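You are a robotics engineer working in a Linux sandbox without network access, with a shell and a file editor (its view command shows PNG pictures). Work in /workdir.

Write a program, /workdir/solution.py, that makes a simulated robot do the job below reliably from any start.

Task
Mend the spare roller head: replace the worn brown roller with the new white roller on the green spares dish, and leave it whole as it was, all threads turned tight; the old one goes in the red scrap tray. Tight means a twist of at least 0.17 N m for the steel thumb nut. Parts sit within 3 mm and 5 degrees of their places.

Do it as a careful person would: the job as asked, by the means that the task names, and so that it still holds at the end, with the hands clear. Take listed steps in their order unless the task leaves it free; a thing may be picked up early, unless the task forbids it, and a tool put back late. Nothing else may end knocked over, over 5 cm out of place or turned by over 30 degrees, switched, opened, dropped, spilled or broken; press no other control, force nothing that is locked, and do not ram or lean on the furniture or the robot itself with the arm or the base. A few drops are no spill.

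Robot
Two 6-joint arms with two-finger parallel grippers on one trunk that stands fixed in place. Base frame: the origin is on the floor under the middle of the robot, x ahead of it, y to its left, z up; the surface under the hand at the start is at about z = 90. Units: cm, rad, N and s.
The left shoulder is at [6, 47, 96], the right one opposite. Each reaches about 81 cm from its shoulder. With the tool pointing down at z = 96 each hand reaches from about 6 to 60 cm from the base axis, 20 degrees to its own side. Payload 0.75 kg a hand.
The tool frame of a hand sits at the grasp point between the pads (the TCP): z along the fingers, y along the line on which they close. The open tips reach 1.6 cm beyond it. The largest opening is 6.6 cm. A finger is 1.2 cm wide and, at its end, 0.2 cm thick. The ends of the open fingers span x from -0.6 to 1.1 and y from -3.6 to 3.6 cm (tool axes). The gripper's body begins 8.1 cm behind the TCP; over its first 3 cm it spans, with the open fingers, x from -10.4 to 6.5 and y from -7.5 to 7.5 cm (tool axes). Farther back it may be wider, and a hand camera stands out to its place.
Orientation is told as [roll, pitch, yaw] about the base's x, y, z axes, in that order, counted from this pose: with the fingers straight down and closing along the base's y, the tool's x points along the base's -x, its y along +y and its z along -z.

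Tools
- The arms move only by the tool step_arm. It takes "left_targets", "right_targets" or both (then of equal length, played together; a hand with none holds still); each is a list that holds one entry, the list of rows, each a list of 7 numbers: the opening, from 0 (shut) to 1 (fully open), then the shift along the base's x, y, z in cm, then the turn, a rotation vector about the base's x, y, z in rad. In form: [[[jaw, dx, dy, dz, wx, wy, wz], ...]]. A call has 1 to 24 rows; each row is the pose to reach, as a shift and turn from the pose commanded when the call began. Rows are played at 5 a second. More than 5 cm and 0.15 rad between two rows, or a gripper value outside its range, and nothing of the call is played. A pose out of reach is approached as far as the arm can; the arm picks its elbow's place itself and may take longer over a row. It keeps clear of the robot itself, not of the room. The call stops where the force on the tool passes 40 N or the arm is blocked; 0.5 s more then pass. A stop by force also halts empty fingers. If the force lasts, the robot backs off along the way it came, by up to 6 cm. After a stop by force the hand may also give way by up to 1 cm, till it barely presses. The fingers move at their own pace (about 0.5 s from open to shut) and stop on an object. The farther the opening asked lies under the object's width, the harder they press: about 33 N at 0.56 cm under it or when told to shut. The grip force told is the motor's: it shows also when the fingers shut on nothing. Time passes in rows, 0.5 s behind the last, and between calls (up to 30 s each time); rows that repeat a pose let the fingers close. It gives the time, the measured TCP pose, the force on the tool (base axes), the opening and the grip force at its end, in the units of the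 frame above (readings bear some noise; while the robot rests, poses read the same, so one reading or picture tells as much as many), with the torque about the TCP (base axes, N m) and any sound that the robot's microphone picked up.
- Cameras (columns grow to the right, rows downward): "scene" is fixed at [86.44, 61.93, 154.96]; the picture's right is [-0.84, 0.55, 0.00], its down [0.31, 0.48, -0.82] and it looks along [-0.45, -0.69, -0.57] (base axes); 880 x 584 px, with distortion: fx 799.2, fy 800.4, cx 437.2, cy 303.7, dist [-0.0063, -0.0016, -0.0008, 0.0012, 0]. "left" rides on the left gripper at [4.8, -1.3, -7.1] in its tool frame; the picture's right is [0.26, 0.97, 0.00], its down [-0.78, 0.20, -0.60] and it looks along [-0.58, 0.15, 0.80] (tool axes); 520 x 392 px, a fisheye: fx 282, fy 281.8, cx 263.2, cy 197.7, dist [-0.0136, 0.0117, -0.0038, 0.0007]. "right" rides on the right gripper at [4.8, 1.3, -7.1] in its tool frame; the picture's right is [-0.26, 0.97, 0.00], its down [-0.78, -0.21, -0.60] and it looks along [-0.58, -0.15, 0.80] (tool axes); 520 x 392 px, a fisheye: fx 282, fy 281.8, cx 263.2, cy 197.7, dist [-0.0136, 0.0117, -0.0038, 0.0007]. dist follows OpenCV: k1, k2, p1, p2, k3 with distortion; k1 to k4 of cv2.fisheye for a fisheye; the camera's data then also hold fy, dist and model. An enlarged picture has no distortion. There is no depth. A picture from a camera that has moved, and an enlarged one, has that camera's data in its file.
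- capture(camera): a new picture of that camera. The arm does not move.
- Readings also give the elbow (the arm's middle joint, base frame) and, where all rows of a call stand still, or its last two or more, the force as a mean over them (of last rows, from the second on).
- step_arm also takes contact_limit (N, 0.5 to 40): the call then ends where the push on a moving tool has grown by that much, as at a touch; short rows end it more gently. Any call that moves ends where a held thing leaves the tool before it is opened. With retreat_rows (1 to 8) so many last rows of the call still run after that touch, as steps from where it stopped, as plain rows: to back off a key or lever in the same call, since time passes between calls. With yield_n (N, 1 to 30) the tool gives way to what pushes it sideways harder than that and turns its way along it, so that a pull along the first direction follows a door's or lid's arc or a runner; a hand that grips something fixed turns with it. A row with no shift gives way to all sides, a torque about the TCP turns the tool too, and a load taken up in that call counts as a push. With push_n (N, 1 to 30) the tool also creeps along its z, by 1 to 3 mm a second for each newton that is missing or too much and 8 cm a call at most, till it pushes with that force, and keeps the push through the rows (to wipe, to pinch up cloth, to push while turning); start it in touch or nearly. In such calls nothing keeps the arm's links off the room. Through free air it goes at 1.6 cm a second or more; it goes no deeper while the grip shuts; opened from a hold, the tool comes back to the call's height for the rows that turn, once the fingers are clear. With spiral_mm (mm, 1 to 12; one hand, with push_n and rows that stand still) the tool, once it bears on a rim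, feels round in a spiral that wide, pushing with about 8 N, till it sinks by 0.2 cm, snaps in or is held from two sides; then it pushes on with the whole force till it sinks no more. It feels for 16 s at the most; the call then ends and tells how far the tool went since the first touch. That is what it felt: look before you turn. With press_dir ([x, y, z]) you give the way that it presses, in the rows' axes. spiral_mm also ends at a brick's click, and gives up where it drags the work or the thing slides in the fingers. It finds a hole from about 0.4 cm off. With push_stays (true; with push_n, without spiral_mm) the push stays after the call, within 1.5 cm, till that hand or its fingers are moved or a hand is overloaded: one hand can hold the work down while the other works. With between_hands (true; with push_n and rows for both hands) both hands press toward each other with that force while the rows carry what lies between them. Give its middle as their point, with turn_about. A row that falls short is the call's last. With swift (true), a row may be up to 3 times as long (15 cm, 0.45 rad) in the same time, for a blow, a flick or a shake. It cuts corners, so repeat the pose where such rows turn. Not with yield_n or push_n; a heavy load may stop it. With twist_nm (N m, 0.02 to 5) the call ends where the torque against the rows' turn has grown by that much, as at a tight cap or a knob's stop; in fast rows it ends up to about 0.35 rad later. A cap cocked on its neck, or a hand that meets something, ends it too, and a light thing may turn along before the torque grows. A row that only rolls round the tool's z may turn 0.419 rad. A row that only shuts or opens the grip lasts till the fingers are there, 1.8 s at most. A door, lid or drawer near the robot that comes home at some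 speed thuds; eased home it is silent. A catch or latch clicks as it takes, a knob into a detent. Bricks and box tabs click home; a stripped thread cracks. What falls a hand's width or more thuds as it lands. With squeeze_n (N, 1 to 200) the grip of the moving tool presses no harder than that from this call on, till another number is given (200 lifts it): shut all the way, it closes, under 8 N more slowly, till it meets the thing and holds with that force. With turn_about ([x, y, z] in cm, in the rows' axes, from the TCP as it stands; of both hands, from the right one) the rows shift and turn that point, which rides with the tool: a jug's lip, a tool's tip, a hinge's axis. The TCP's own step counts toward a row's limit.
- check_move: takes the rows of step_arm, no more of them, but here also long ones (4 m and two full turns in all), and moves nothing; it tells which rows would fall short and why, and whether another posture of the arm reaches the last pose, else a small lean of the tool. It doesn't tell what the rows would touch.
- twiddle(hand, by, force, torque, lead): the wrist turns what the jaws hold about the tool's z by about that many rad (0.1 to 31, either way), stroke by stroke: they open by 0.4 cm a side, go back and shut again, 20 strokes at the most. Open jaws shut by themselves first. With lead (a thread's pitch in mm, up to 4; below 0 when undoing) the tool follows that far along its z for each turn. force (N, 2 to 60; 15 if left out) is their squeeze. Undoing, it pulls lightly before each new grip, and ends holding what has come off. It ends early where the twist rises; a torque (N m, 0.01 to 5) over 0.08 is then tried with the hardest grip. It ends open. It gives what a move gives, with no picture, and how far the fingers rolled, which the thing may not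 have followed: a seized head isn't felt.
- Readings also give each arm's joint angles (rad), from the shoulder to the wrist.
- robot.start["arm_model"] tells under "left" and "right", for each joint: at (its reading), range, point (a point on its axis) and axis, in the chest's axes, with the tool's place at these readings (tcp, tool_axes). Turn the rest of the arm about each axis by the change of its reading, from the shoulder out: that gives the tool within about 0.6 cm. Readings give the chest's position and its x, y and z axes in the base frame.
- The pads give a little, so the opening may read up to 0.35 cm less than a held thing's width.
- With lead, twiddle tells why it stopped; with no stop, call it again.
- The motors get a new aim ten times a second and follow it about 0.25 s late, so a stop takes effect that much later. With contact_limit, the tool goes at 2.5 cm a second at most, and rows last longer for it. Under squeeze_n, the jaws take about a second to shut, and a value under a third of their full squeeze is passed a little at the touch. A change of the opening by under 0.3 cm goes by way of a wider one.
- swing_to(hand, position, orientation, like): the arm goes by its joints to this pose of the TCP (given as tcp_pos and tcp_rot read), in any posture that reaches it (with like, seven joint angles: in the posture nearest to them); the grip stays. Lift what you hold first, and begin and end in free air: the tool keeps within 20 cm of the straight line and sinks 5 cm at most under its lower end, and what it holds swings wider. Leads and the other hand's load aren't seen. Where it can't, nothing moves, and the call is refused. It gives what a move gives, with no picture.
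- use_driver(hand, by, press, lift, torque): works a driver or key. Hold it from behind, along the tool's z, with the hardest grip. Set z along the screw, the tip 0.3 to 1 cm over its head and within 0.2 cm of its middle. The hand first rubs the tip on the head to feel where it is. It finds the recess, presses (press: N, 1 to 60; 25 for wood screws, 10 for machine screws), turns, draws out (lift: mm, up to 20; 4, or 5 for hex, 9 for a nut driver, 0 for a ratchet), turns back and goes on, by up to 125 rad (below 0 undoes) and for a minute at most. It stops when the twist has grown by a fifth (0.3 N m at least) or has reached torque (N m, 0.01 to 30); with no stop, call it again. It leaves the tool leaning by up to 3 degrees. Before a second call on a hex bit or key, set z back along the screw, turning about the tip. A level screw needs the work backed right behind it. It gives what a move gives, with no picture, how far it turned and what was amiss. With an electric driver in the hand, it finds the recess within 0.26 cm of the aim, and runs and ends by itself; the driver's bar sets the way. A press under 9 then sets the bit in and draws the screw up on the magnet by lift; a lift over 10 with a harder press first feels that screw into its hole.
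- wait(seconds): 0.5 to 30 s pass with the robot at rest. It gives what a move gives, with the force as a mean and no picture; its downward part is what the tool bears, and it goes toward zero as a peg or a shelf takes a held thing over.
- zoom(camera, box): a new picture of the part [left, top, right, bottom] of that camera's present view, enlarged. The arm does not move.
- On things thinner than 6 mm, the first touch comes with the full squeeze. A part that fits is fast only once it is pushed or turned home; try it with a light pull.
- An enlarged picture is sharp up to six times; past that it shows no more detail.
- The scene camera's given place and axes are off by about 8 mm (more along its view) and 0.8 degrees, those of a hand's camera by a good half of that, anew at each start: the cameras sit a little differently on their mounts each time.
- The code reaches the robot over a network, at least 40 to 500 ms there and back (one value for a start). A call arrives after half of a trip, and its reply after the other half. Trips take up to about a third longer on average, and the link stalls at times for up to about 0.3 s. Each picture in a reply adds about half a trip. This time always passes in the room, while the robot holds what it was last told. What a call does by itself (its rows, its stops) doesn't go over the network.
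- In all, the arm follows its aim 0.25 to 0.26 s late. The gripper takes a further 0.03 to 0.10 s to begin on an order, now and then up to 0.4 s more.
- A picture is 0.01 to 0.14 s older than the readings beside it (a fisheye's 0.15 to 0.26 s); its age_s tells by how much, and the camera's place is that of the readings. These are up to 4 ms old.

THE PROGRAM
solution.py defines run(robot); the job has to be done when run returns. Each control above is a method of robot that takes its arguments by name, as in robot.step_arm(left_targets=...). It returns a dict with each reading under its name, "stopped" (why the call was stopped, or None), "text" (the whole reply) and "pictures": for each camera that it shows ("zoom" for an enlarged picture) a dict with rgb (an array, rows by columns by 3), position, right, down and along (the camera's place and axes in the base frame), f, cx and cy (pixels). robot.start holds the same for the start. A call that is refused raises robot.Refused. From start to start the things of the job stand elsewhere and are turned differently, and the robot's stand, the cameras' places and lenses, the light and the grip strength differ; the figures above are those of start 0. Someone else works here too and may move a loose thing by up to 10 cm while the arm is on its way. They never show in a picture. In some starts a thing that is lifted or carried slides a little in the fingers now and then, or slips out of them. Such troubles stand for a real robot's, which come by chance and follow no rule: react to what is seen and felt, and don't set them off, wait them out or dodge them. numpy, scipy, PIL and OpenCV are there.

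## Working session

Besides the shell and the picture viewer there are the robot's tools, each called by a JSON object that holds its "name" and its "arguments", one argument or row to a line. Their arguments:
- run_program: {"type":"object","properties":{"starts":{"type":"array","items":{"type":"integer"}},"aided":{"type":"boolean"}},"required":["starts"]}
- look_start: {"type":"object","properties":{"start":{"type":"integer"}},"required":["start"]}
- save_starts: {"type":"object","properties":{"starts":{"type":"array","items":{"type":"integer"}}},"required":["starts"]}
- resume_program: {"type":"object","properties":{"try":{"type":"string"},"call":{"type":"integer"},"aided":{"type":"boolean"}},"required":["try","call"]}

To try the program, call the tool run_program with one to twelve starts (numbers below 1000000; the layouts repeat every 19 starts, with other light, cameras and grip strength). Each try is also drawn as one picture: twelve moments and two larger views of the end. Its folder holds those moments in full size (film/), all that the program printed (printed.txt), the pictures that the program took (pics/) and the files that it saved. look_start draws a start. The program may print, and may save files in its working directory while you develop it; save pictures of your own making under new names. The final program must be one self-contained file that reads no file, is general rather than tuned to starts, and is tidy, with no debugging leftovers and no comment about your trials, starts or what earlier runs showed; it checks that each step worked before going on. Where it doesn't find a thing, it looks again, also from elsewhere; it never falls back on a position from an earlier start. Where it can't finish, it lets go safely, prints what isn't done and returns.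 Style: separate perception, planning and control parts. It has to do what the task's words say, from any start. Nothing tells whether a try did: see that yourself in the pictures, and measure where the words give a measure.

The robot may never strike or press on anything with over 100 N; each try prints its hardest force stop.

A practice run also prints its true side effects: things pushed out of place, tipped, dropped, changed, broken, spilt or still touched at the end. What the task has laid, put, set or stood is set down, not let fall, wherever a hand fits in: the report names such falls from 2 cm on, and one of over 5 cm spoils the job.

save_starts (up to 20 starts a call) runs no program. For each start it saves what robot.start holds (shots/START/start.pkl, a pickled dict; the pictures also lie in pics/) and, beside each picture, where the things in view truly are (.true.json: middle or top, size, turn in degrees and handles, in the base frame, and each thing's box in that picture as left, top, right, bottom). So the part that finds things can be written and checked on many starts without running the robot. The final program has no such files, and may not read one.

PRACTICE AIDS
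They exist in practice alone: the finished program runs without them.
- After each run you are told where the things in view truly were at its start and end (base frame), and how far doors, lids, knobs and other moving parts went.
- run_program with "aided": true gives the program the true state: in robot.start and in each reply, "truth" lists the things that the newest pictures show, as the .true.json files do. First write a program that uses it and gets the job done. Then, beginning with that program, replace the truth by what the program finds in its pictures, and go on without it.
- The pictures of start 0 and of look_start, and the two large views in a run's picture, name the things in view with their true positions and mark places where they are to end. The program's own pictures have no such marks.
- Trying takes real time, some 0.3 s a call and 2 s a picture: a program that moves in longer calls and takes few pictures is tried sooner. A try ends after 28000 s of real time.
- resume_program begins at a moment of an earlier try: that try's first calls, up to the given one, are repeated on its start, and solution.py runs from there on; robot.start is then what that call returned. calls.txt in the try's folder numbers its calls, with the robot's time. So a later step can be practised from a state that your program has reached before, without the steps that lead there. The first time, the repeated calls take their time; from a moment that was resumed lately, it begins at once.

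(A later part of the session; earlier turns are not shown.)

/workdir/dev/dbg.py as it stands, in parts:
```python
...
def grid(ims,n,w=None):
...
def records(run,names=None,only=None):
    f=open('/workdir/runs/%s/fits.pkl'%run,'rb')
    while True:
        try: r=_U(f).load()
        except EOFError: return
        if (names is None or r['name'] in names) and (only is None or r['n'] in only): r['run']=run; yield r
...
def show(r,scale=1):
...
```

```bash
cd /workdir/dev; cat m60_hand.py
```

```text
# ======================================================================================
# Control: one hand's work with the parts
# ======================================================================================

NUT_PITCH, THREAD_LENGTH = 0.1, 0.6
WRIST_RANGE = 2.8
STROKE_RISE = NUT_PITCH * WRIST_RANGE / np.pi
LIGHT_SQUEEZE = 14
SEATING_TWIST, TIGHTENING_TWIST = 0.12, 0.27
LEAST_TWIST_READING = 0.24  # the 0.17 N m asked for, and the wrist's friction


class Hand:
    def __init__(self, link, side, scene):
        self.arm, self.scene = Arm(link, side), scene
        self.eye = Eye(self.arm, scene)
        self.resting = False

    # ---- moving and looking ----

    def go(self, target):
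        """Up, across and down."""
        arm, self.resting = self.arm, False
        if not arm.aim_known:
            if arm.tool[2, 3] < SAFE_Z:
                arm.travel(overhead(arm, arm.tool), pace=1.5, free=False)
            arm.swing(arm.aim)
        error, route = pose_error(target, arm.tool), [target]
        if np.linalg.norm(error[:2]) > 1.5 or np.linalg.norm(error[3:]) > 0.5:
            if target[2, 3] < SAFE_Z - 0.3:
                route.insert(0, overhead(arm, target))
            if abs(roll_of(arm, target) - arm.joints[5]) > 2.8:
                route.insert(0, overhead(arm, hand_pose(arm, (arm.tool + target)[:3, 3] / 2)))
            if arm.tool[2, 3] < SAFE_Z - 0.5:
                route.insert(0, overhead(arm, arm.tool))
        arm.travel(*route)
        self.check_load()

    def check_load(self):
        arm = self.arm
        if arm.load and arm.opening < 0.8:
            raise Setback(f"the {arm.load.name} slipped out of the fingers")

    def open_if_empty(self):
        arm = self.arm
        if arm.load and arm.opening < 0.8:
            arm.load.lost, arm.load.place, arm.load = True, self.load_place(), None
        if not arm.load and arm.jaw == 0:
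            arm.release(opening_for(arm.opening))

    def rest(self):
        arm = self.arm
        if not self.resting:
            if arm.tool[2, 3] < SAFE_Z + 5:
                self.go(within_reach(arm, raised(arm.tool, SAFE_Z + 6 - arm.tool[2, 3])))
            arm.swing(rest_pose(arm))
            self.resting = True

    def look_from(self, target):
        if not self.arm.load:
            self.arm.jaw = FULL_OPENING
        self.go(target)

    def look_at_head(self, yaw=0.0):
        """Go where the camera sees the whole head."""
        middle = apply(self.scene.head, UP * BLOCK_TOP)
        self.look_from(viewpoint(self.arm, middle, 13, 3.5, 0.6 * bearing(self.arm, middle) + yaw))

    def calibrate(self):
        """Find out how the camera sits on the hand, and then how the arm's readings err."""
        arm, fits = self.arm, []
        side = self.scene.head[:3, 3] * (1, 0, 1) + (2, 0.55 * arm.shoulder[1], 0)
        self.look_from(viewpoint(arm, side, 22, yaw=0.0))
        for target in backdrops(arm, self.eye.view()):
            self.look_from(target)
            fits.append(self.eye.sight_fingers())
            say('mount', arm.side, fits[-1].support, as_vector(inverse(arm.mount) @ fits[-1].place))
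            if fits[-1].support > 0.92:
                break
        if not fits or best_fit(fits).support < 0.75:
            raise Setback(f"the {arm.side} camera does not make out the fingers")
        arm.mount = best_fit(fits).place
        for yaw in (0.4, 0.0):
            self.look_at_head(yaw)
            self.eye.sight_head()

    # ---- taking and putting ----

    def take(self, part, goals=()):
        """Pick a part up, in a way that suits one of some goals."""
        arm, scene = self.arm, self.scene
        hold, width = plan_grasp(arm, scene, part, goals), grip_of(part, scene.place_of(part))[1]
        arm.jaw, above = opening_for(width), part.height + 0.8
        for _ in range(3):
            expected = scene.place_of(part) @ inverse(hold)
            self.go(within_reach(arm, raised(expected, above)))
            if part.seated:
                self.eye.sight_head()
            elif not self.eye.sight_part(part):
                raise Setback(f"the {part.name} is not where it was")
            target = scene.place_of(part) @ inverse(hold)
            if np.linalg.norm((target - expected)[:3, 3]) < 0.7:
                break
        arm.settle(within_reach(arm, raised(target, above - 0.4), LEAST_ELBOW), across=0.3, height=0.8, tries=2)
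        scene.head_touched |= part.seated
        arm.travel(target, pace=1.0)
        arm.settle(target, across=0.15)
        arm.shut()
        say('   gripped', part.name, arm.opening, arm.value('grasp_force'))
        if abs(arm.opening - width + 0.1) > 0.3:
            part.lost = True
            raise Setback(f"the fingers missed the {part.name}")
        if not self.lift(part):
            raise Setback(f"the {part.name} does not lift")

    def lift(self, part):
        """Raise the gripped part clear of its pins or stud; if it is held back, let go and tell so."""
        arm, start, place = self.arm, self.arm.tool, self.scene.place_of(part)
        rise, was_seated = BENCH_Z + part.entry_z + 0.8 - place[2, 3] if part.seated else 1.0, part.seated
        arm.load, arm.hold, part.seated, part.place = part, inverse(start) @ place, False, None
        if isinstance(part, Cover):
            arm.hold[1, 3] = 0
        asked = risen = 0.0
        while risen < rise - 0.4:
            asked = min(asked + 1.4, max(rise + 0.3, asked + 0.5))
            arm.travel(within_reach(arm, raised(start, asked), LEAST_ELBOW), pace=0.5, free=False)
            say('   lifted', (arm.tool - start)[:3, 3], 'of %.2f' % rise, arm.value('contact_force'), arm.opening)
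            self.check_load()
            risen = arm.tool[2, 3] - start[2, 3]
            if asked - risen > (0.7 if arm.value("contact_force")[2] < -12 else 1.8):
                arm.travel(start, pace=0.5, free=False)
                arm.load, part.seated, part.place = None, was_seated, place
                arm.release(opening_for(arm.opening))
                return False
        part.rise = 0.0
        self.eye.sight_load()
        return True

    def load_place(self):
        return self.arm.tool @ self.arm.hold

    def choose(self, goals):
        """The place, of some goals, that suits the way the load is held."""
        arm = self.arm
        cost, goal = plan_release(arm, self.scene.bodies(arm.load), arm.load, arm.hold, opening_for(arm.opening), goals)
        say('   release cost %.2f roll %.2f tilt %.2f' % (cost, roll_of(arm, goal.place @ inverse(arm.hold)), tilt_of(goal.place)))
        return goal.place

    def tool_for(self, place, height=0.0):
        """The tool's pose that holds the load at some height above a place."""
        return within_reach(self.arm, raised(place, height) @ inverse(self.arm.hold), LEAST_ELBOW)

    def bear_down(self):
        """Lower the load until it stands on something."""
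        for _ in range(7):
            went = self.arm.press(self.arm.hold[:3, 3], 0.6)
            say('   went %.2f' % went)
            self.check_load()
            if went < 0.2:
                return
        raise Setback(f"nothing bears the {self.arm.load.name}")

    def let_go(self):
        arm, part, seen = self.arm, self.arm.load, self.load_place()
        arm.load, part.place = None, levelled(seen) if tilt_of(seen) < 0.3 else seen
        arm.release(min(arm.opening + 1.3, FULL_OPENING))
        arm.travel(within_reach(arm, raised(arm.tool, part.height + 1.0)), pace=1.0)

    def set_down(self, point):
        arm, part = self.arm, self.arm.load
        place = self.choose(rest_goals(arm, part, point, part.tilts))
        self.go(self.tool_for(place, 3.0))
        self.eye.sight_load()
        arm.travel(self.tool_for(place, 0.3), pace=0.8)
        self.bear_down()
        say('   down', pose_error(self.load_place(), place))
        if self.load_place()[2, 3] > place[2, 3] + 0.7:
            self.scene.bare &= distance_to(point) > 2
            raise Setback(f"something is under the {part.name}")
        self.let_go()

    def park(self):
        """Put the load down on a free place of the bench nearby."""
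        arm, scene, near = self.arm, self.scene, self.arm.tool[:3, 3]
        spot = parking_spot(arm, scene, arm.load, near)
        self.go(overhead(arm, hand_pose(arm, spot)))
        self.eye.view()
        self.set_down(parking_spot(arm, scene, arm.load, near))

    def slip_on(self):
        """Find the pins or studs with the load's holes."""
        arm, scene, part = self.arm, self.scene, self.arm.load
        on_head = inverse(scene.head) @ raised(self.choose(seat_goals(scene, part)), part.entry_z - part.seat_z)
        for attempt in range(6):
            if attempt % 2 == 0:
                self.go(self.tool_for(scene.head @ on_head, 1.2))
                self.eye.sight_head()
                self.eye.sight_load()
            entry, point = scene.head @ on_head, arm.hold[:3, 3]
            scene.head_touched = True
            arm.settle(self.tool_for(entry, 0.3), point, across=0.08, height=0.15, yaw=0.008)
            say('   hover', as_vector(inverse(entry) @ self.load_place()))
            arm.feel_around(point, entry[:3, 3] - UP * 0.4, 0.3 + 0.04 * attempt)
            say('   felt ', as_vector(inverse(entry) @ self.load_place()))
            self.check_load()
            if self.load_place()[2, 3] < entry[2, 3] - 0.2:
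                return
            arm.steer(arm.fine_change(UP * 0.4, point), free=False)
        raise Setback(f"the {part.name} does not go on")

    def gap(self):
        return self.load_place()[2, 3] - BENCH_Z - self.arm.load.seat_z

    def fit_on(self):
        """Put the load on its pins or studs, and all the way down."""
        arm, part = self.arm, self.arm.load
        self.slip_on()
        for _ in range(5):
            point, gap = arm.hold[:3, 3], self.gap()
            say('   gap %.2f' % gap, arm.value('contact_force'))
            if gap < 0.15:
                break
            arm.travel(raised(arm.tool, -min(gap, 1.0)), pace=0.4, free=False)
            if self.gap() > max(gap - 0.4, 0.15):
                arm.feel_around(point, apply(arm.tool, point) - UP * 0.5, 0.35)
        self.bear_down()
        self.eye.sight_load()
        say('   gap %.2f' % self.gap())
        if self.gap() > 0.3:
            raise Setback(f"the {part.name} does not go all the way down")
        self.let_go()
        part.seated = True

    # ---- thumb nuts ----

    def nut_pose(self, nut, higher=0.0):
        """The tool on a nut's axis, leaning no more than the arm needs."""
        seat = (self.scene.head @ nut.seat)[:3, 3]
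        lean = lean_for(self.arm, seat + UP * (nut.entry_z - nut.seat_z + nut.top_grip[0] + PAD[2]), NUT_ELBOW)
        return hand_pose(self.arm, seat + UP * (nut.rise + nut.top_grip[0] + 0.5 * lean + higher), lean, PAD)

    def look_at_nut(self, nut):
        self.arm.jaw = opening_for(nut.top_grip[1])
        self.go(within_reach(self.arm, self.nut_pose(nut, 2.3)))
        if not self.eye.sight_seat(nut):
            nut.seated, nut.lost, nut.place = False, True, self.scene.head @ nut.seat
            raise Setback("a thumb nut is not on its stud")

    def reach_for_nut(self, nut):
        self.arm.settle(within_reach(self.arm, self.nut_pose(nut, 1.9), LEAST_ELBOW), across=0.3, height=0.8, tries=2)
        self.scene.head_touched = True
        self.arm.travel(self.nut_pose(nut), pace=1.0)
        self.arm.settle(self.nut_pose(nut), across=0.15)

    def as_rolled(self, target):
        """A pose turned about the pads' middle to where the wrist is rolled now."""
        return target @ pose(PAD) @ upright(0, 0, 0, yaw_of(inverse(target) @ self.arm.tool)) @ pose(-PAD)

    def wind_back(self, nut, wrist):
        """Open, and roll the wrist to an angle while the tool comes back onto the nut's axis."""
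        arm, target = self.arm, self.nut_pose(nut)
        rest, command = arm.aim_for(np.zeros(6)), arm.command_for(arm.correction(self.as_rolled(target), PAD))
        aims = [rest, rest, rest, arm.reading_at(command), *arm.rolled(command, wrist - arm.joints[5])]
        arm.move(aims, [arm.jaw] + [4.4] * (len(aims) - 1))
        arm.settle(self.as_rolled(target), across=0.2, height=0.22, yaw=1.0, tries=3)

    def stroke(self, nut, angle, bias, squeeze, twist=None, step=ROLL_STEP):
        """Grip a nut and roll the wrist, pulling up by `bias`; tell whether the twist rose to the one given."""
        arm = self.arm
        command = arm.command_for(np.zeros(6)) + arm.fine_change(UP * bias)
        aims = arm.rolled(command, angle, step)
        arm.move([arm.aim, arm.reading_at(command)], [0.0, 0.0], squeeze_n=squeeze)
        if abs(arm.opening - nut.top_grip[1]) > 0.4:
            raise Setback("the fingers missed a thumb nut")
        before, limit = arm.joints[5], {"twist_nm": twist} if twist else {}
        say('   grip', pose_error(arm.tool @ pose(PAD), self.nut_pose(nut) @ pose(PAD))[:3], arm.opening, arm.value('torque'))
        stopped = arm.send(aims, **limit)
        say('   stroke %.2f' % (arm.joints[5] - before), pose_error(arm.tool @ pose(PAD), self.nut_pose(nut) @ pose(PAD))[:3], arm.opening, arm.value('contact_force'), arm.value('torque'), stopped and stopped[:100])
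        nut.rise = np.clip(nut.rise + NUT_PITCH * (arm.joints[5] - before) / (2 * np.pi), 0, THREAD_LENGTH)
        if stopped and not (twist and "torque" in stopped):
            raise Setback(f"the {arm.side} arm was {stopped}")
        return bool(stopped)

    def unscrew(self, nut):
        """Undo a nut until it lifts off its stud."""
        arm = self.arm
        self.look_at_nut(nut)
        self.reach_for_nut(nut)
        strokes = (THREAD_LENGTH - max(nut.rise - 0.2, 0)) / STROKE_RISE + 0.5
        for count in range(1, 13):
            self.wind_back(nut, -WRIST_RANGE)
            if count == 1:
                self.stroke(nut, 0.6, 0.0, FULL_SQUEEZE)
            self.stroke(nut, WRIST_RANGE - arm.joints[5], 0.1 if nut.rise < 0.35 else -0.2, LIGHT_SQUEEZE)
            if count >= strokes:
                self.wind_back(nut, 0.0)
                arm.shut()
                if self.lift(nut):
                    return
        raise Setback("a thumb nut does not come off")

    def start_thread(self):
        """Put the nut in the fingers on its stud and give it its first turn."""
        arm, nut = self.arm, self.arm.load
        self.slip_on()
        arm.press(arm.hold[:3, 3], 0.4)
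        say('   on stud %.2f' % self.gap())
        arm.load, nut.seated, nut.rise = None, True, THREAD_LENGTH
        self.stroke(nut, -WRIST_RANGE - arm.joints[5], -0.6, LIGHT_SQUEEZE)
        self.wind_back(nut, 0.0)

    def run_down(self, nut):
        """Turn a nut until it resists; tell whether it does."""
        self.look_at_nut(nut)
        self.reach_for_nut(nut)
        for _ in range(int(nut.rise / STROKE_RISE) + 4):
            self.wind_back(nut, WRIST_RANGE)
            if self.stroke(nut, -2 * WRIST_RANGE, -0.2, LIGHT_SQUEEZE, SEATING_TWIST):
                self.arm.release(opening_for(nut.top_grip[1]))
                return True
        self.wind_back(nut, 0.0)
        return False

    def tighten(self, nut):
        """Turn a seated nut with the hardest grip; tell whether the twist rose far enough."""
        arm, nut.rise = self.arm, 0.05
        self.go(within_reach(arm, self.nut_pose(nut, 2.3)))
        self.reach_for_nut(nut)
        stopped = self.stroke(nut, -1.0, 0.0, FULL_SQUEEZE, TIGHTENING_TWIST, 0.08)
        twist = abs(arm.value("torque") @ arm.tool[:3, 2])
        arm.release(opening_for(nut.top_grip[1]))
        return stopped or twist > LEAST_TWIST_READING
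```

```bash
cd /workdir/dev; cat m70_job.py; cat dbg.py; cat ed.py; cat build.sh
```

```text
# ======================================================================================
# Control: the job. Each step goes on from what is known, so it can be repeated after a setback.
# ======================================================================================

TRIES = 6
SEAT_TOLERANCE, NUT_TOLERANCE = 0.2, 0.36


class Job:
    def __init__(self, robot):
        link, self.scene = Link(robot), Scene()
        self.hands = [Hand(link, side, self.scene) for side in ("left", "right")]
        self.arms = [hand.arm for hand in self.hands]

    def steps(self):
        scene = self.scene
        yield "find the head, the new roller and the scrap tray", self.survey
        for part in (*scene.nuts, scene.cover, scene.plate):
            yield f"take the {part.name} off", partial(self.take_off, part)
        yield "put the worn roller in the scrap tray", self.scrap
        for part in (scene.new, scene.plate, scene.cover):
            yield f"put the {part.name} on", partial(self.put_on, part)
        for nut in reversed(scene.nuts):
            yield "screw the thumb nut on tight", partial(self.fasten, nut)
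        yield "check that the worn roller is in the scrap tray", self.check_scrap

    def work(self):
        """Do the steps in turn; return what is left undone."""
        steps = list(self.steps())
        for index, (task, step) in enumerate(steps):
            say('STEP', index, task)
            trouble = self.persist(step)
            if trouble:
                return [f"{task} ({trouble})"] + [task for task, _ in steps[index + 1:]]
        return []

    def persist(self, step):
        """Try a step several times; return the last setback if it never works."""
        for _ in range(TRIES):
            try:
                self.recover()
                return step()
            except Setback as setback:
                say('SETBACK', setback)
                trouble = setback
        return trouble

    def recover(self):
        """Get both hands empty and open, and find the head again if it has gone."""
        for hand in self.hands:
            hand.open_if_empty()
        if self.scene.head_lost and self.scene.head is not None:
            self.find_head()
        for hand in self.hands:
            if hand.arm.load:
                hand.park()

    def finish(self):
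        """Put down what is still held, and take the hands away."""
        for hand in sorted(self.hands, key=lambda hand: hand.resting):
            for _ in range(TRIES):
                try:
                    hand.open_if_empty()
                    if hand.arm.load:
                        hand.park()
                    hand.rest()
                    break
                except Setback as setback:
                    print(f"Taking the {hand.arm.side} hand away: {setback}")

    # ---- choosing a hand ----

    def clear_way_for(self, arm):
        for hand in self.hands:
            if hand.arm is not arm:
                hand.rest()
        return self.hands[self.arms.index(arm)]

    def hand_of(self, arm):
        """An arm's hand, ready to work, with the other one out of its way."""
        hand = self.clear_way_for(arm)
        if not arm.calibration.lessons:
            hand.calibrate()
        return hand

    def hand_for(self, point):
        """The hand that works best at a point; the one at work is preferred."""
        return self.hand_of(min(self.hands, key=lambda hand: effort(hand.arm, point) + 0.15 * hand.resting).arm)

    # ---- finding things ----

    def find_head(self):
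        scene = self.scene
        middle = BENCH_MIDDLE if scene.head is None else scene.head[:3, 3]
        hand = self.clear_way_for(min(self.hands, key=lambda hand: hand.resting).arm)
        for target in lookouts(hand.arm, middle):
            hand.look_from(target)
            if hand.eye.spot_head():
                scene.head_lost = False
                if hand.arm.calibration.lessons and not hand.arm.load:
                    hand.look_at_head()
                    hand.eye.sight_head()
                return
        raise Setback("the roller head is nowhere to be seen")

    def survey(self):
        scene = self.scene
        if scene.head is None:
            self.find_head()
        hand = self.hand_for(scene.head[:3, 3])
        for count, target in enumerate(lookouts(hand.arm, scene.head[:3, 3])):
            hand.look_from(target)
            view = hand.eye.view()
            if scene.tray is None:
                scene.tray = find_tray(view)
            if scene.new.lost:
                hand.eye.spot_part(scene.new, view)
            if count >= 4 and scene.tray is not None and not scene.new.lost:
                return
        raise Setback("the new roller or the scrap tray is nowhere to be seen")

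    def find_tray(self, hand):
        scene = self.scene
        for target in lookouts(hand.arm, scene.tray[:3, 3]):
            hand.look_from(target)
            tray = find_tray(hand.eye.view())
            if tray is not None:
                scene.tray = tray
                return
        raise Setback("the scrap tray is nowhere to be seen")

    def locate(self, part):
        """Look for a part that has been moved or has fallen: on the head, then on the bench around."""
        scene = self.scene
        if not part.lost:
            return
        last, part.seated = scene.place_of(part)[:3, 3], False
        part.place = pose(last)
        hand = self.hand_for(last)
        if np.linalg.norm((last - scene.head[:3, 3])[:2]) < 9:
            hand.look_at_head()
            if hand.eye.sight_seat(part):
                return
        for target in lookouts(hand.arm, last):
            hand.look_from(target)
            if hand.eye.spot_part(part, hand.eye.view(part.contrast)):
                return
        raise Setback(f"the {part.name} is nowhere to be seen")

    # ---- moving parts ----

    def stand_up(self, part):
        """Make sure that a part is known and upright; one that has toppled is turned up a quarter turn at a time."""
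        for _ in range(5):
            self.locate(part)
            if tilt_of(self.scene.place_of(part)) < 0.4:
                return
            hand = self.hand_for(part.place[:3, 3])
            hand.take(part)
            hand.set_down(parking_spot(hand.arm, self.scene, part, hand.arm.tool[:3, 3]))
            part.lost = True
        raise Setback(f"the {part.name} does not stand up")

    def fetch(self, part, point, goals_for):
        """Get a part into the hand that can best bring it to a point; return that hand."""
        arm, spot = plan_carry(self.arms, self.scene, part, point)
        if spot is not None:
            helper = self.hand_of(next(other for other in self.arms if other is not arm))
            helper.take(part, rest_goals(helper.arm, part, spot))
            helper.set_down(spot)
        hand = self.hand_of(arm)
        hand.take(part, goals_for(arm))
        return hand

    def take_off(self, part):
        self.locate(part)
        if part.seated:
            hand = self.hand_for(self.scene.place_of(part)[:3, 3])
            if isinstance(part, Nut):
                hand.unscrew(part)
            else:
                hand.take(part)
            hand.park()

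    def pick_out_worn_roller(self):
        hand = self.hand_for(self.scene.head[:3, 3])
        for yaw in (0.0, 0.7, -0.7):
            hand.look_at_head(yaw)
            if hand.eye.sight_worn_roller():
                return
        raise Setback("no brown roller is to be seen in the head")

    def scrap(self):
        scene = self.scene
        if scene.worn is None:
            self.pick_out_worn_roller()
        worn = scene.worn
        self.locate(worn)
        if not scene.in_tray(worn):
            floor = apply(scene.tray, UP * TRAY_FLOOR)
            hand = self.fetch(worn, floor, lambda arm: rest_goals(arm, worn, floor, worn.tilts))
            self.find_tray(hand)
            hand.set_down(apply(scene.tray, UP * TRAY_FLOOR))

    def check_scrap(self):
        scene = self.scene
        hand = self.hand_for(scene.tray[:3, 3])
        self.find_tray(hand)
        hand.eye.sight_part(scene.worn)
        self.scrap()

    def put_on(self, part):
        scene = self.scene
        self.stand_up(part)
        if not part.seated or part.rise > SEAT_TOLERANCE:
            hand = self.fetch(part, (scene.head @ part.seat)[:3, 3] + UP * 2, lambda _: seat_goals(scene, part))
            hand.fit_on()
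            if not hand.eye.sight_seat(part) or part.rise > SEAT_TOLERANCE:
                part.lost = True
                raise Setback(f"the {part.name} does not sit in its place")

    def fasten(self, nut):
        scene = self.scene
        seat = (scene.head @ nut.seat)[:3, 3]
        self.stand_up(nut)
        if not nut.seated:
            self.fetch(nut, seat, lambda _: seat_goals(scene, nut)).start_thread()
        hand = self.hand_for(seat)
        resists = hand.run_down(nut)
        hand.look_at_nut(nut)
        if nut.rise > NUT_TOLERANCE:
            self.take_off(nut)
            raise Setback("a thumb nut has stuck on its stud" if resists else "a thumb nut has not caught its thread")
        if not any(hand.tighten(nut) for _ in range(3)):
            raise Setback("a thumb nut does not get tight")


def run(robot):
    job = Job(robot)
    undone = job.work()
    job.finish()
    print("Not done: " + "; ".join(undone) if undone else "The roller head is mended.")
import json,glob,pickle,sys,os
def say(*a): pass
for f in sorted(glob.glob('/workdir/dev/m[0-9]*.py')): exec(compile(open(f).read(),f,'exec'))
def loadpic(path):
    d=json.load(open(path[:-4]+'.json')); d['rgb']=cv2.imread(path)[:,:,::-1]; return Picture(d)
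def overlay(pic,items,scale=2,spacing=0.08):
    im=cv2.resize(pic.rgb[:,:,::-1],None,fx=scale,fy=scale,interpolation=cv2.INTER_CUBIC).copy()
    cols=[(0,0,255),(0,255,0),(255,0,255),(255,128,0),(0,255,255)]
    for k,(solids,place,others) in enumerate(items):
        p,t,g=visible_edges(solids,place,others,spacing)
        px=pic.project(apply(place,p)); px=px[pic.contains(px,0)]
        q=np.round((px+.5)*scale-.5).astype(int)
        q=q[(q[:,0]<im.shape[1])&(q[:,1]<im.shape[0])]
        im[q[:,1],q[:,0]]=cols[k%5]
        if scale>=2:
            q=q[(q[:,0]<im.shape[1]-1)&(q[:,1]<im.shape[0]-1)]
            im[q[:,1]+1,q[:,0]]=cols[k%5]; im[q[:,1],q[:,0]+1]=cols[k%5]; im[q[:,1]+1,q[:,0]+1]=cols[k%5]
    return im
def grid(ims,n,w=None):
    if w: ims=[cv2.resize(i,(w,int(i.shape[0]*w/i.shape[1])),interpolation=cv2.INTER_AREA) for i in ims]
    W=max(i.shape[1] for i in ims); ims=list(ims)
    while len(ims)%n: ims.append(ims[0]*0)
    rows=[]
    for i in range(0,len(ims),n):
        H=max(x.shape[0] for x in ims[i:i+n])
        rows.append(np.hstack([np.pad(x,((0,H-x.shape[0]),(0,W-x.shape[1]),(0,0))) for x in ims[i:i+n]]))
    return np.vstack(rows)
np.set_printoptions(precision=3,suppress=True,linewidth=160)
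def _ss(self,d):
    self.__dict__.update(d)
    if "tones" not in d: self.rgb=cv2.imdecode(d["rgb"],1); retone(self,self.contrast)
def retone(p,c): p.tones=c*cv2.GaussianBlur(np.sqrt(p.rgb.astype(np.float32)+8),(0,0),0.7); return p
Picture.__setstate__=_ss
class _U(pickle.Unpickler):
    def persistent_load(self,p): return None if p=='R' else globals()[p[1:]]
def records(run,names=None,only=None):
    f=open('/workdir/runs/%s/fits.pkl'%run,'rb')
    while True:
        try: r=_U(f).load()
        except EOFError: return
        if (names is None or r['name'] in names) and (only is None or r['n'] in only): r['run']=run; yield r
def ck(run,i): return _U(open('/workdir/runs/%s/ck_%d.pkl'%(run,i),'rb')).load()
def show(r,scale=1):
    a=r['args']; pic=a[0] if isinstance(a[0],Picture) else a[0].picture
    res=r['res']; items=[]
    if r['name'] in('fit_part','fit_on_seat','fit_load'): items=[(a[1].shape(),res.place,a[-1])]
    elif r['name']=='fit_head': items=[(a[1],res.place if res else a[2],a[-1])]
    elif r['name']=='find_tray' and res is not None: items=[(tray_shape(),inverse(a[0].camera)@res,a[0].others)]
    elif r['name']=='find_head' and res is not None: items=[(a[1],inverse(a[0].camera)@res,a[0].others)]
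    im=overlay(pic,items,2,0.1); im=cv2.resize(im,None,fx=scale/2,fy=scale/2,interpolation=cv2.INTER_AREA)
    cv2.putText(im,'%s #%d %s %s'%(r['run'][-7:],r['n'],r['name'],'%.2f'%res.support if hasattr(res,'support') else ''),(3,14),0,0.5,(0,255,255),1); return im
def showall(specs,out='/workdir/v/a.png',n=4,w=400):
    ims=[show(r) for run,ns in specs for r in records(run,only=ns)]
    cv2.imwrite(out,grid(ims,n,w))
def sub(f,a,b,n=1):
    s=open(f).read()
    assert s.count(a)>=1,(f,a)
    assert n==0 or s.count(a)==n,(f,a,s.count(a))
    open(f,'w').write(s.replace(a,b))
def between(f,a,b,new):
    s=open(f).read(); i=s.index(a); j=s.index(b,i) if b else len(s)
    open(f,'w').write(s[:i]+new+s[j:])
#!/bin/bash
# build.sh [extra.py]: concatenates the modules (and an experiment) into solution.py
cd /workdir/dev; cat m[0-9]*.py $1 > ../solution.py; python3 -m py_compile ../solution.py && echo built
```

```bash
cd /workdir; ls runs | tail -12; cat dev/x_roll.py
```

```text
024_start0
025_start0
025_start10
025_start12
025_start5
025_start7
026_start0
026_start10
026_start12
026_start18
026_start3
026_start7
def run(robot):
    link=Link(robot); LINK[0]=link; arm=Arm(link,'left')
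    arm.swing(pose((38,18,108),turn((0,-0.3,0))@TOOL_DOWN))
    sign=1
    def attempt(shift,axis,ang=0.41):
        nonlocal sign
        row=[1.0,*shift,*(unit(axis)*ang*sign)]
        try:
            robot.step_arm(left_targets=[[[float(v) for v in row]]])
        except robot.Refused as e: return False
        back=[[1.0,*map(float,-np.array(row[1:])*k/3)] for k in (1,2,3)]
        link.call('step_arm',left_targets=[back]); sign=-sign
        return True
    z=arm.aim[:3,2]; x=arm.aim[:3,0]; y=arm.aim[:3,1]
    say('lead',pose_error(arm.aim,arm.reading), x@arm.reading[:3,2], y@arm.reading[:3,2])
    def bis(f,hi):
        lo=0
        if f(hi): return 'all'
        for _ in range(6):
            m=(lo+hi)/2
            if f(m): lo=m
            else: hi=m
        return lo,hi
    for name,v in (('x',x),('-x',-x),('y',y)):
        say('axis',name,bis(lambda d:attempt(np.zeros(3),z+d*v),0.4))
    say('axis x 0.3',bis(lambda d:attempt(np.zeros(3),z+d*x,0.3),0.6))
    say('shift x',bis(lambda d:attempt(d*x,z),2.0))
    say('shift z',bis(lambda d:attempt(-d*z,z),2.0))
```

```bash
cd /workdir; grep -n "STEP 9" -A200 runs/026_start0/log.txt | grep -v "      s " | cut -c1-230 | head -70
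```

```text
289:STEP 9 screw the thumb nut on tight | call 277 t 504 real 785
290-   grasp thumb nut left cost 0.22 roll 0.08 lean 0.00 crowd 0.00
291-   part thumb nut sup 0.58 194 tilt 0.00 [48.77  17.56  89.976] [-0.047 -0.1   -0.057 -0.006 -0.005  0.   ] #52
292-   colour [96. 86. 71.]
296-   gripped thumb nut 2.36 32.8
297-   lifted [-0.159  0.104  0.874] of 1.00 [-0.1 -0.7 -2.6] 2.36
298-   load thumb nut sup 0.54 155 [ 0.086 -0.017 -0.047 -0.009 -0.021  0.001] 2.36 #53
299-   release cost 0.37 roll 0.08 tilt 0.00
300-   head sup 0.49 980 [ 0.051 -0.015 -0.166] [ 0.172 -0.049  0.262] False #54
301-   load thumb nut sup 0.56 158 [-0.01  -0.001  0.033 -0.003  0.     0.   ] 2.36 #55
305-   hover [ 0.022 -0.076  0.379  0.01   0.003 -0.002]
306-   felt  [-0.066  0.09  -0.327  0.028  0.016 -0.002]
307-   on stud 0.67
308-   grip [-0.101  0.126  0.001] 2.41 [0.03 0.16 0.  ] 98.8/-55
309-   stroke -2.87 [ 0.046 -0.    -0.129] 2.41 [-1.3  1.1 -1.3] [-0.09 -0.16  0.07] None 98.8/137
311-   head sup 0.51 1059 [ 0.008  0.02  -0.066] [-0.162 -0.105  0.018] True #56
312-   seat thumb nut sup 0.62 194 [-0.059  0.033  0.648 -0.001 -0.001 -0.   ] #57
313-   colour [226. 214. 201.]
320-   grip [-0.043 -0.036 -0.011] 2.44 [0.06 0.05 0.1 ] 98.8/136
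321-   stroke -5.59 [-0.016 -0.007 -0.113] 2.44 [-0.6  0.5  1.6] [-0.03 -0.05  0.06] None 98.7/176
323-   grip [-0.038  0.058 -0.047] 2.39 [0.05 0.09 0.06] 98.7/176
324-   stroke -5.59 [-0.168  0.097 -0.124] 2.4 [-2.6  3.5  4.3] [-0.14  0.04  0.09] None 98.6/-137
326-   grip [-0.004 -0.044  0.063] 2.42 [0.05 0.08 0.09] 98.6/-138
327-   stroke -5.59 [ 0.013 -0.017 -0.007] 2.42 [ 0.3 -0.5  0.6] [-0.12  0.13  0.09] None 98.5/-100
329-   grip [ 0.004 -0.085  0.043] 2.43 [-0.03 -0.05 -0.02] 98.5/-100
330-   stroke -5.59 [ 0.04  -0.05   0.001] 2.43 [-2.3  2.8 -0.6] [-0.14  0.05  0.07] None 98.4/-58
332-   grip [ 0.003 -0.052  0.058] 2.39 [-0.06 -0.09  0.07] 98.4/-58
333-   stroke -5.59 [ 0.023  0.007 -0.023] 2.39 [-4.7  5.9 -0.6] [-0.18  0.03  0.07] None 98.4/-16
336-   grip [ 0.005 -0.076 -0.012] 2.39 [-0.11  0.17 -0.01] 98.4/-16
337-   stroke -5.58 [ 0.033 -0.014 -0.093] 2.39 [ 0.5 -0.1 -0.4] [-0.06  0.13  0.11] None 98.3/23
339-   grip [-0.009 -0.05   0.025] 2.41 [0.02 0.14 0.02] 98.3/24
340-   STOP 323 stopped in row 7 (left hand): the torque grew by the amount asked; the commanded pose is now the measured one
341-   stroke -2.45 [ 0.516 -0.261  0.025] 2.4 [ 1.6 -1.8  0.6] [-0.08  0.   -0.11] stopped in row 7 (left hand): the torque grew by the amount asked; the commanded pose is now the mea 98.2/-67
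342-   head sup 0.50 986 [-0.06  -0.038  0.025] [-0.237  0.103 -0.307] True #58
343-   seat thumb nut sup 0.61 193 [ 0.014  0.03   0.037 -0.001 -0.002 -0.   ] #59
344-   colour [235. 223. 209.]
352-   grip [ 0.04   0.065 -0.264] 2.31 [ 0.16  0.05 -0.03] 98.2/-67
353-   STOP 338 stopped in row 4 (left hand): the torque grew by the amount asked; the commanded pose is now the measured one
354-   stroke -0.19 [ 0.061  0.044 -0.263] 2.32 [ 0.3  0.7 -0.6] [-0.02  0.07 -0.22] stopped in row 4 (left hand): the torque grew by the amount asked; the commanded pose is now the mea 98.2/-74
355-   truth#339 roller(35.9,15.0,94.7)/-51/0 roller(39.0,13.2,94.7)/-90/0 roller(39.1,16.8,94.7)/-90/0 plate(38.0,14.9,96.8)/-90/0 cover(38.1,14.9,97.0)/-90/0 nut(39.6,29.3,90.8)/-26/0 nut(38.0,9.8,98.2)/-74/0 brown(35.0,-7.8,91.
356-STEP 10 screw the thumb nut on tight | call 339 t 627 real 933
357-   grasp thumb nut left cost 0.21 roll -0.02 lean 0.00 crowd 0.00
358-   part thumb nut sup 0.64 193 tilt 0.00 [39.186 28.756 90.04 ] [-0.077  0.014 -0.002 -0.002  0.001  0.017] #60
359-   colour [219.5 205.5 192.5]
362-   gripped thumb nut 2.37 32.7
363-   lifted [-0.181  0.05   1.194] of 1.00 [ 0.5 -1.3 -3.2] 2.37
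364-   load thumb nut sup 0.52 158 [ 0.029 -0.069 -0.051 -0.009 -0.016  0.   ] 2.37 #61
365-   release cost 0.29 roll 0.19 tilt 0.00
366-   head sup 0.62 555 [0.02  0.029 0.051] [-0.076  0.561 -0.06 ] True #62
367-   load thumb nut sup 0.63 160 [-0.036 -0.001  0.073 -0.01   0.005  0.   ] 2.37 #63
371-   hover [ 0.034 -0.063  0.337 -0.002  0.009 -0.   ]
372-   felt  [ 0.015  0.017 -0.328  0.019  0.02   0.002]
373-   on stud 0.67
374-   grip [-0.059  0.074 -0.021] 2.38 [-0.16 -0.05 -0.01] 98.8/-25 98.2/-74
375-   stroke -2.98 [ 0.019  0.018 -0.126] 2.4 [0.6 0.2 0.4] [-0.11 -0.11  0.11] None 98.8/172 98.2/-74
378-   head sup 0.58 918 [ 0.006 -0.001  0.062] [0.054 0.115 0.144] True #64
379-   seat thumb nut sup 0.60 193 [ 0.014 -0.008  0.452  0.001 -0.002  0.   ] #65
380-   colour [254.  243.5 229.5]
386-   grip [ 0.024  0.022 -0.04 ] 2.4 [-0.08 -0.07 -0.04] 98.8/172 98.2/-74
387-   stroke -5.58 [-0.004 -0.022 -0.083] 2.4 [1.  0.7 0.2] [-0.05  0.09  0.09] None 98.7/-150 98.2/-74
389-   grip [-0.026  0.097 -0.021] 2.43 [-0.1   0.04 -0.02] 98.7/-150 98.2/-74
390-   stroke -5.59 [-0.059  0.025 -0.084] 2.43 [-0.1 -0.2  0.6] [-0.17  0.    0.06] None 98.6/-110 98.2/-74
392-   grip [-0.034  0.062 -0.033] 2.38 [-0.13 -0.08 -0.09] 98.6/-110 98.2/-74
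393-   stroke -5.60 [-0.096  0.051 -0.125] 2.35 [-1.5  1.1 -0.2] [-0.19  0.03  0.04] None 98.5/-67 98.2/-74
395-   grip [ 0.007  0.028 -0.063] 2.41 [-0.03  0.03  0.05] 98.5/-67 98.2/-74
396-   stroke -5.60 [-0.009 -0.012 -0.104] 2.42 [-1.   0.  -0.2] [-0.15 -0.02  0.1 ] None 98.4/-29 98.2/-74
398-   grip [ 0.002  0.049 -0.103] 2.41 [-0.07 -0.08  0.01] 98.4/-29 98.2/-74
399-   stroke -5.59 [-0.05   0.014 -0.156] 2.41 [-1.1  1.2  0.2] [-0.17 -0.06  0.06] None 98.4/11 98.2/-74
401-   grip [ 0.005  0.014 -0.108] 2.38 [-0.14  0.03 -0.06] 98.4/11 98.2/-74
402-   stroke -5.59 [ 0.009 -0.015 -0.196] 2.38 [-1.   0.6  0.2] [-0.2  0.   0.1] None 98.3/53 98.2/-74
```

```bash
cd /workdir/dev; cat > /tmp/a.py <<'E'
exec(open('dbg.py').read())
rs=list(records('026_start3'))
print([(r['n'],r['name'][4:8],(r['args'][0] if isinstance(r['args'][0],Picture) else r['args'][0].picture).rgb.shape[:2]) for r in rs][:40])
print(rs[-1]['truth'])
sel=[r for r in rs if r['name']=='fit_head'][:6]+[r for r in rs if r['name']=='find_tray'][:2]
cv2.imwrite('/workdir/v/a.png',grid([show(r) for r in sel],4,400))
E
python3 /tmp/a.py
```

```text
[(0, '_hea', (392, 520)), (1, 'head', (392, 520)), (2, 'head', (392, 520)), (3, '_tra', (392, 520)), (4, 'part', (520, 520)), (5, 'head', (392, 520)), (6, 'on_s', (520, 520)), (7, 'load', (520, 520)), (8, 'load', (520, 520)), (9, 'part', (520, 520)), (10, 'part', (520, 520)), (11, 'part', (520, 520)), (12, 'part', (520, 520)), (13, 'part', (520, 520)), (14, 'part', (520, 520)), (15, 'head', (392, 520)), (16, 'on_s', (520, 520)), (17, 'load', (520, 520)), (18, 'load', (520, 520)), (19, 'head', (392, 520)), (20, 'head', (392, 520)), (21, 'on_s', (520, 520)), (22, 'head', (392, 520)), (23, 'load', (520, 520)), (24, 'load', (520, 520)), (25, 'head', (392, 520)), (26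, 'load', (520, 520)), (27, 'load', (520, 520)), (28, 'head', (392, 520)), (29, 'head', (392, 520)), (30, 'load', (520, 520)), (31, 'load', (520, 520)), (32, 'head', (392, 520)), (33, 'head', (392, 520)), (34, 'part', (520, 520)), (35, 'load', (520, 520)), (36, '_tra', (392, 520)), (37, 'load', (520, 520)), (38, 'part', (520, 520)), (39, 'load', (520, 520))]
(681, [{'name': 'white roller', 'centre': [40.8, 10.0, 94.7], 'size': [1.6, 1.6, 2.2], 'yaw': -26.0, 'tilt': 0, 'foot_top_z': [93.6, 95.8]}, {'name': 'white roller', 'centre': [44.0, 8.2, 94.7], 'size': [1.6, 1.6, 2.2], 'yaw': -90.0, 'tilt': 0, 'foot_top_z': [93.6, 95.8]}, {'name': 'white roller', 'centre': [44.0, 11.8, 94.7], 'size': [1.6, 1.6, 2.2], 'yaw': -90.0, 'tilt': 0, 'foot_top_z': [93.6, 95.8]}, {'name': 'black rotor plate', 'centre': [43.0, 9.9, 96.8], 'size': [5.8, 5.8, 2.0], 'yaw': -91.0, 'tilt': 0, 'foot_top_z': [95.8, 97.8]}, {'name': 'clear head cover', 'centre': [43.0, 9.9, 97.0], 'size': [13.2, 5.4, 0.9], 'yaw': -90.0, 'tilt': 0, 'foot_top_z': [96.5, 97.4]}, {'name': 'steel thumb nut', 'centre': [40.4, 29.7, 91.3], 'size': [2.5, 2.5, 1.6], 'yaw': 121.0, 'tilt': 90, 'foot_top_z': [90.0, 92.5]}, {'name': 'steel thumb nut', 'centre': [42.9, 4.8, 98.2], 'size': [2.5, 2.5, 1.6], 'yaw': -10.0, 'tilt': 0, 'foot_top_z': [97.4, 99.0]}, {'name': 'worn brown roller', 'centre': [50.8, -7.0, 91.5], 'size': [1.6, 1.6, 2.2], 'yaw': -121.0, 'tilt': 0, 'foot_top_z': [90.4, 92.6]}, {'name': 'spare roller head', 'centre': [43.0, 10.0, 94.2], 'size': [13.5, 9.0, 8.4], 'yaw': -90.0, 'tilt': 0, 'foot_top_z': [90.0, 98.4]}, {'name': 'red scrap tray', 'centre': [50.6, -6.7, 91.2], 'size': [9.0, 7.0, 2.5], 'yaw': -119.0, 'tilt': 0, 'foot_top_z': [90.0, 92.5]}])
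```

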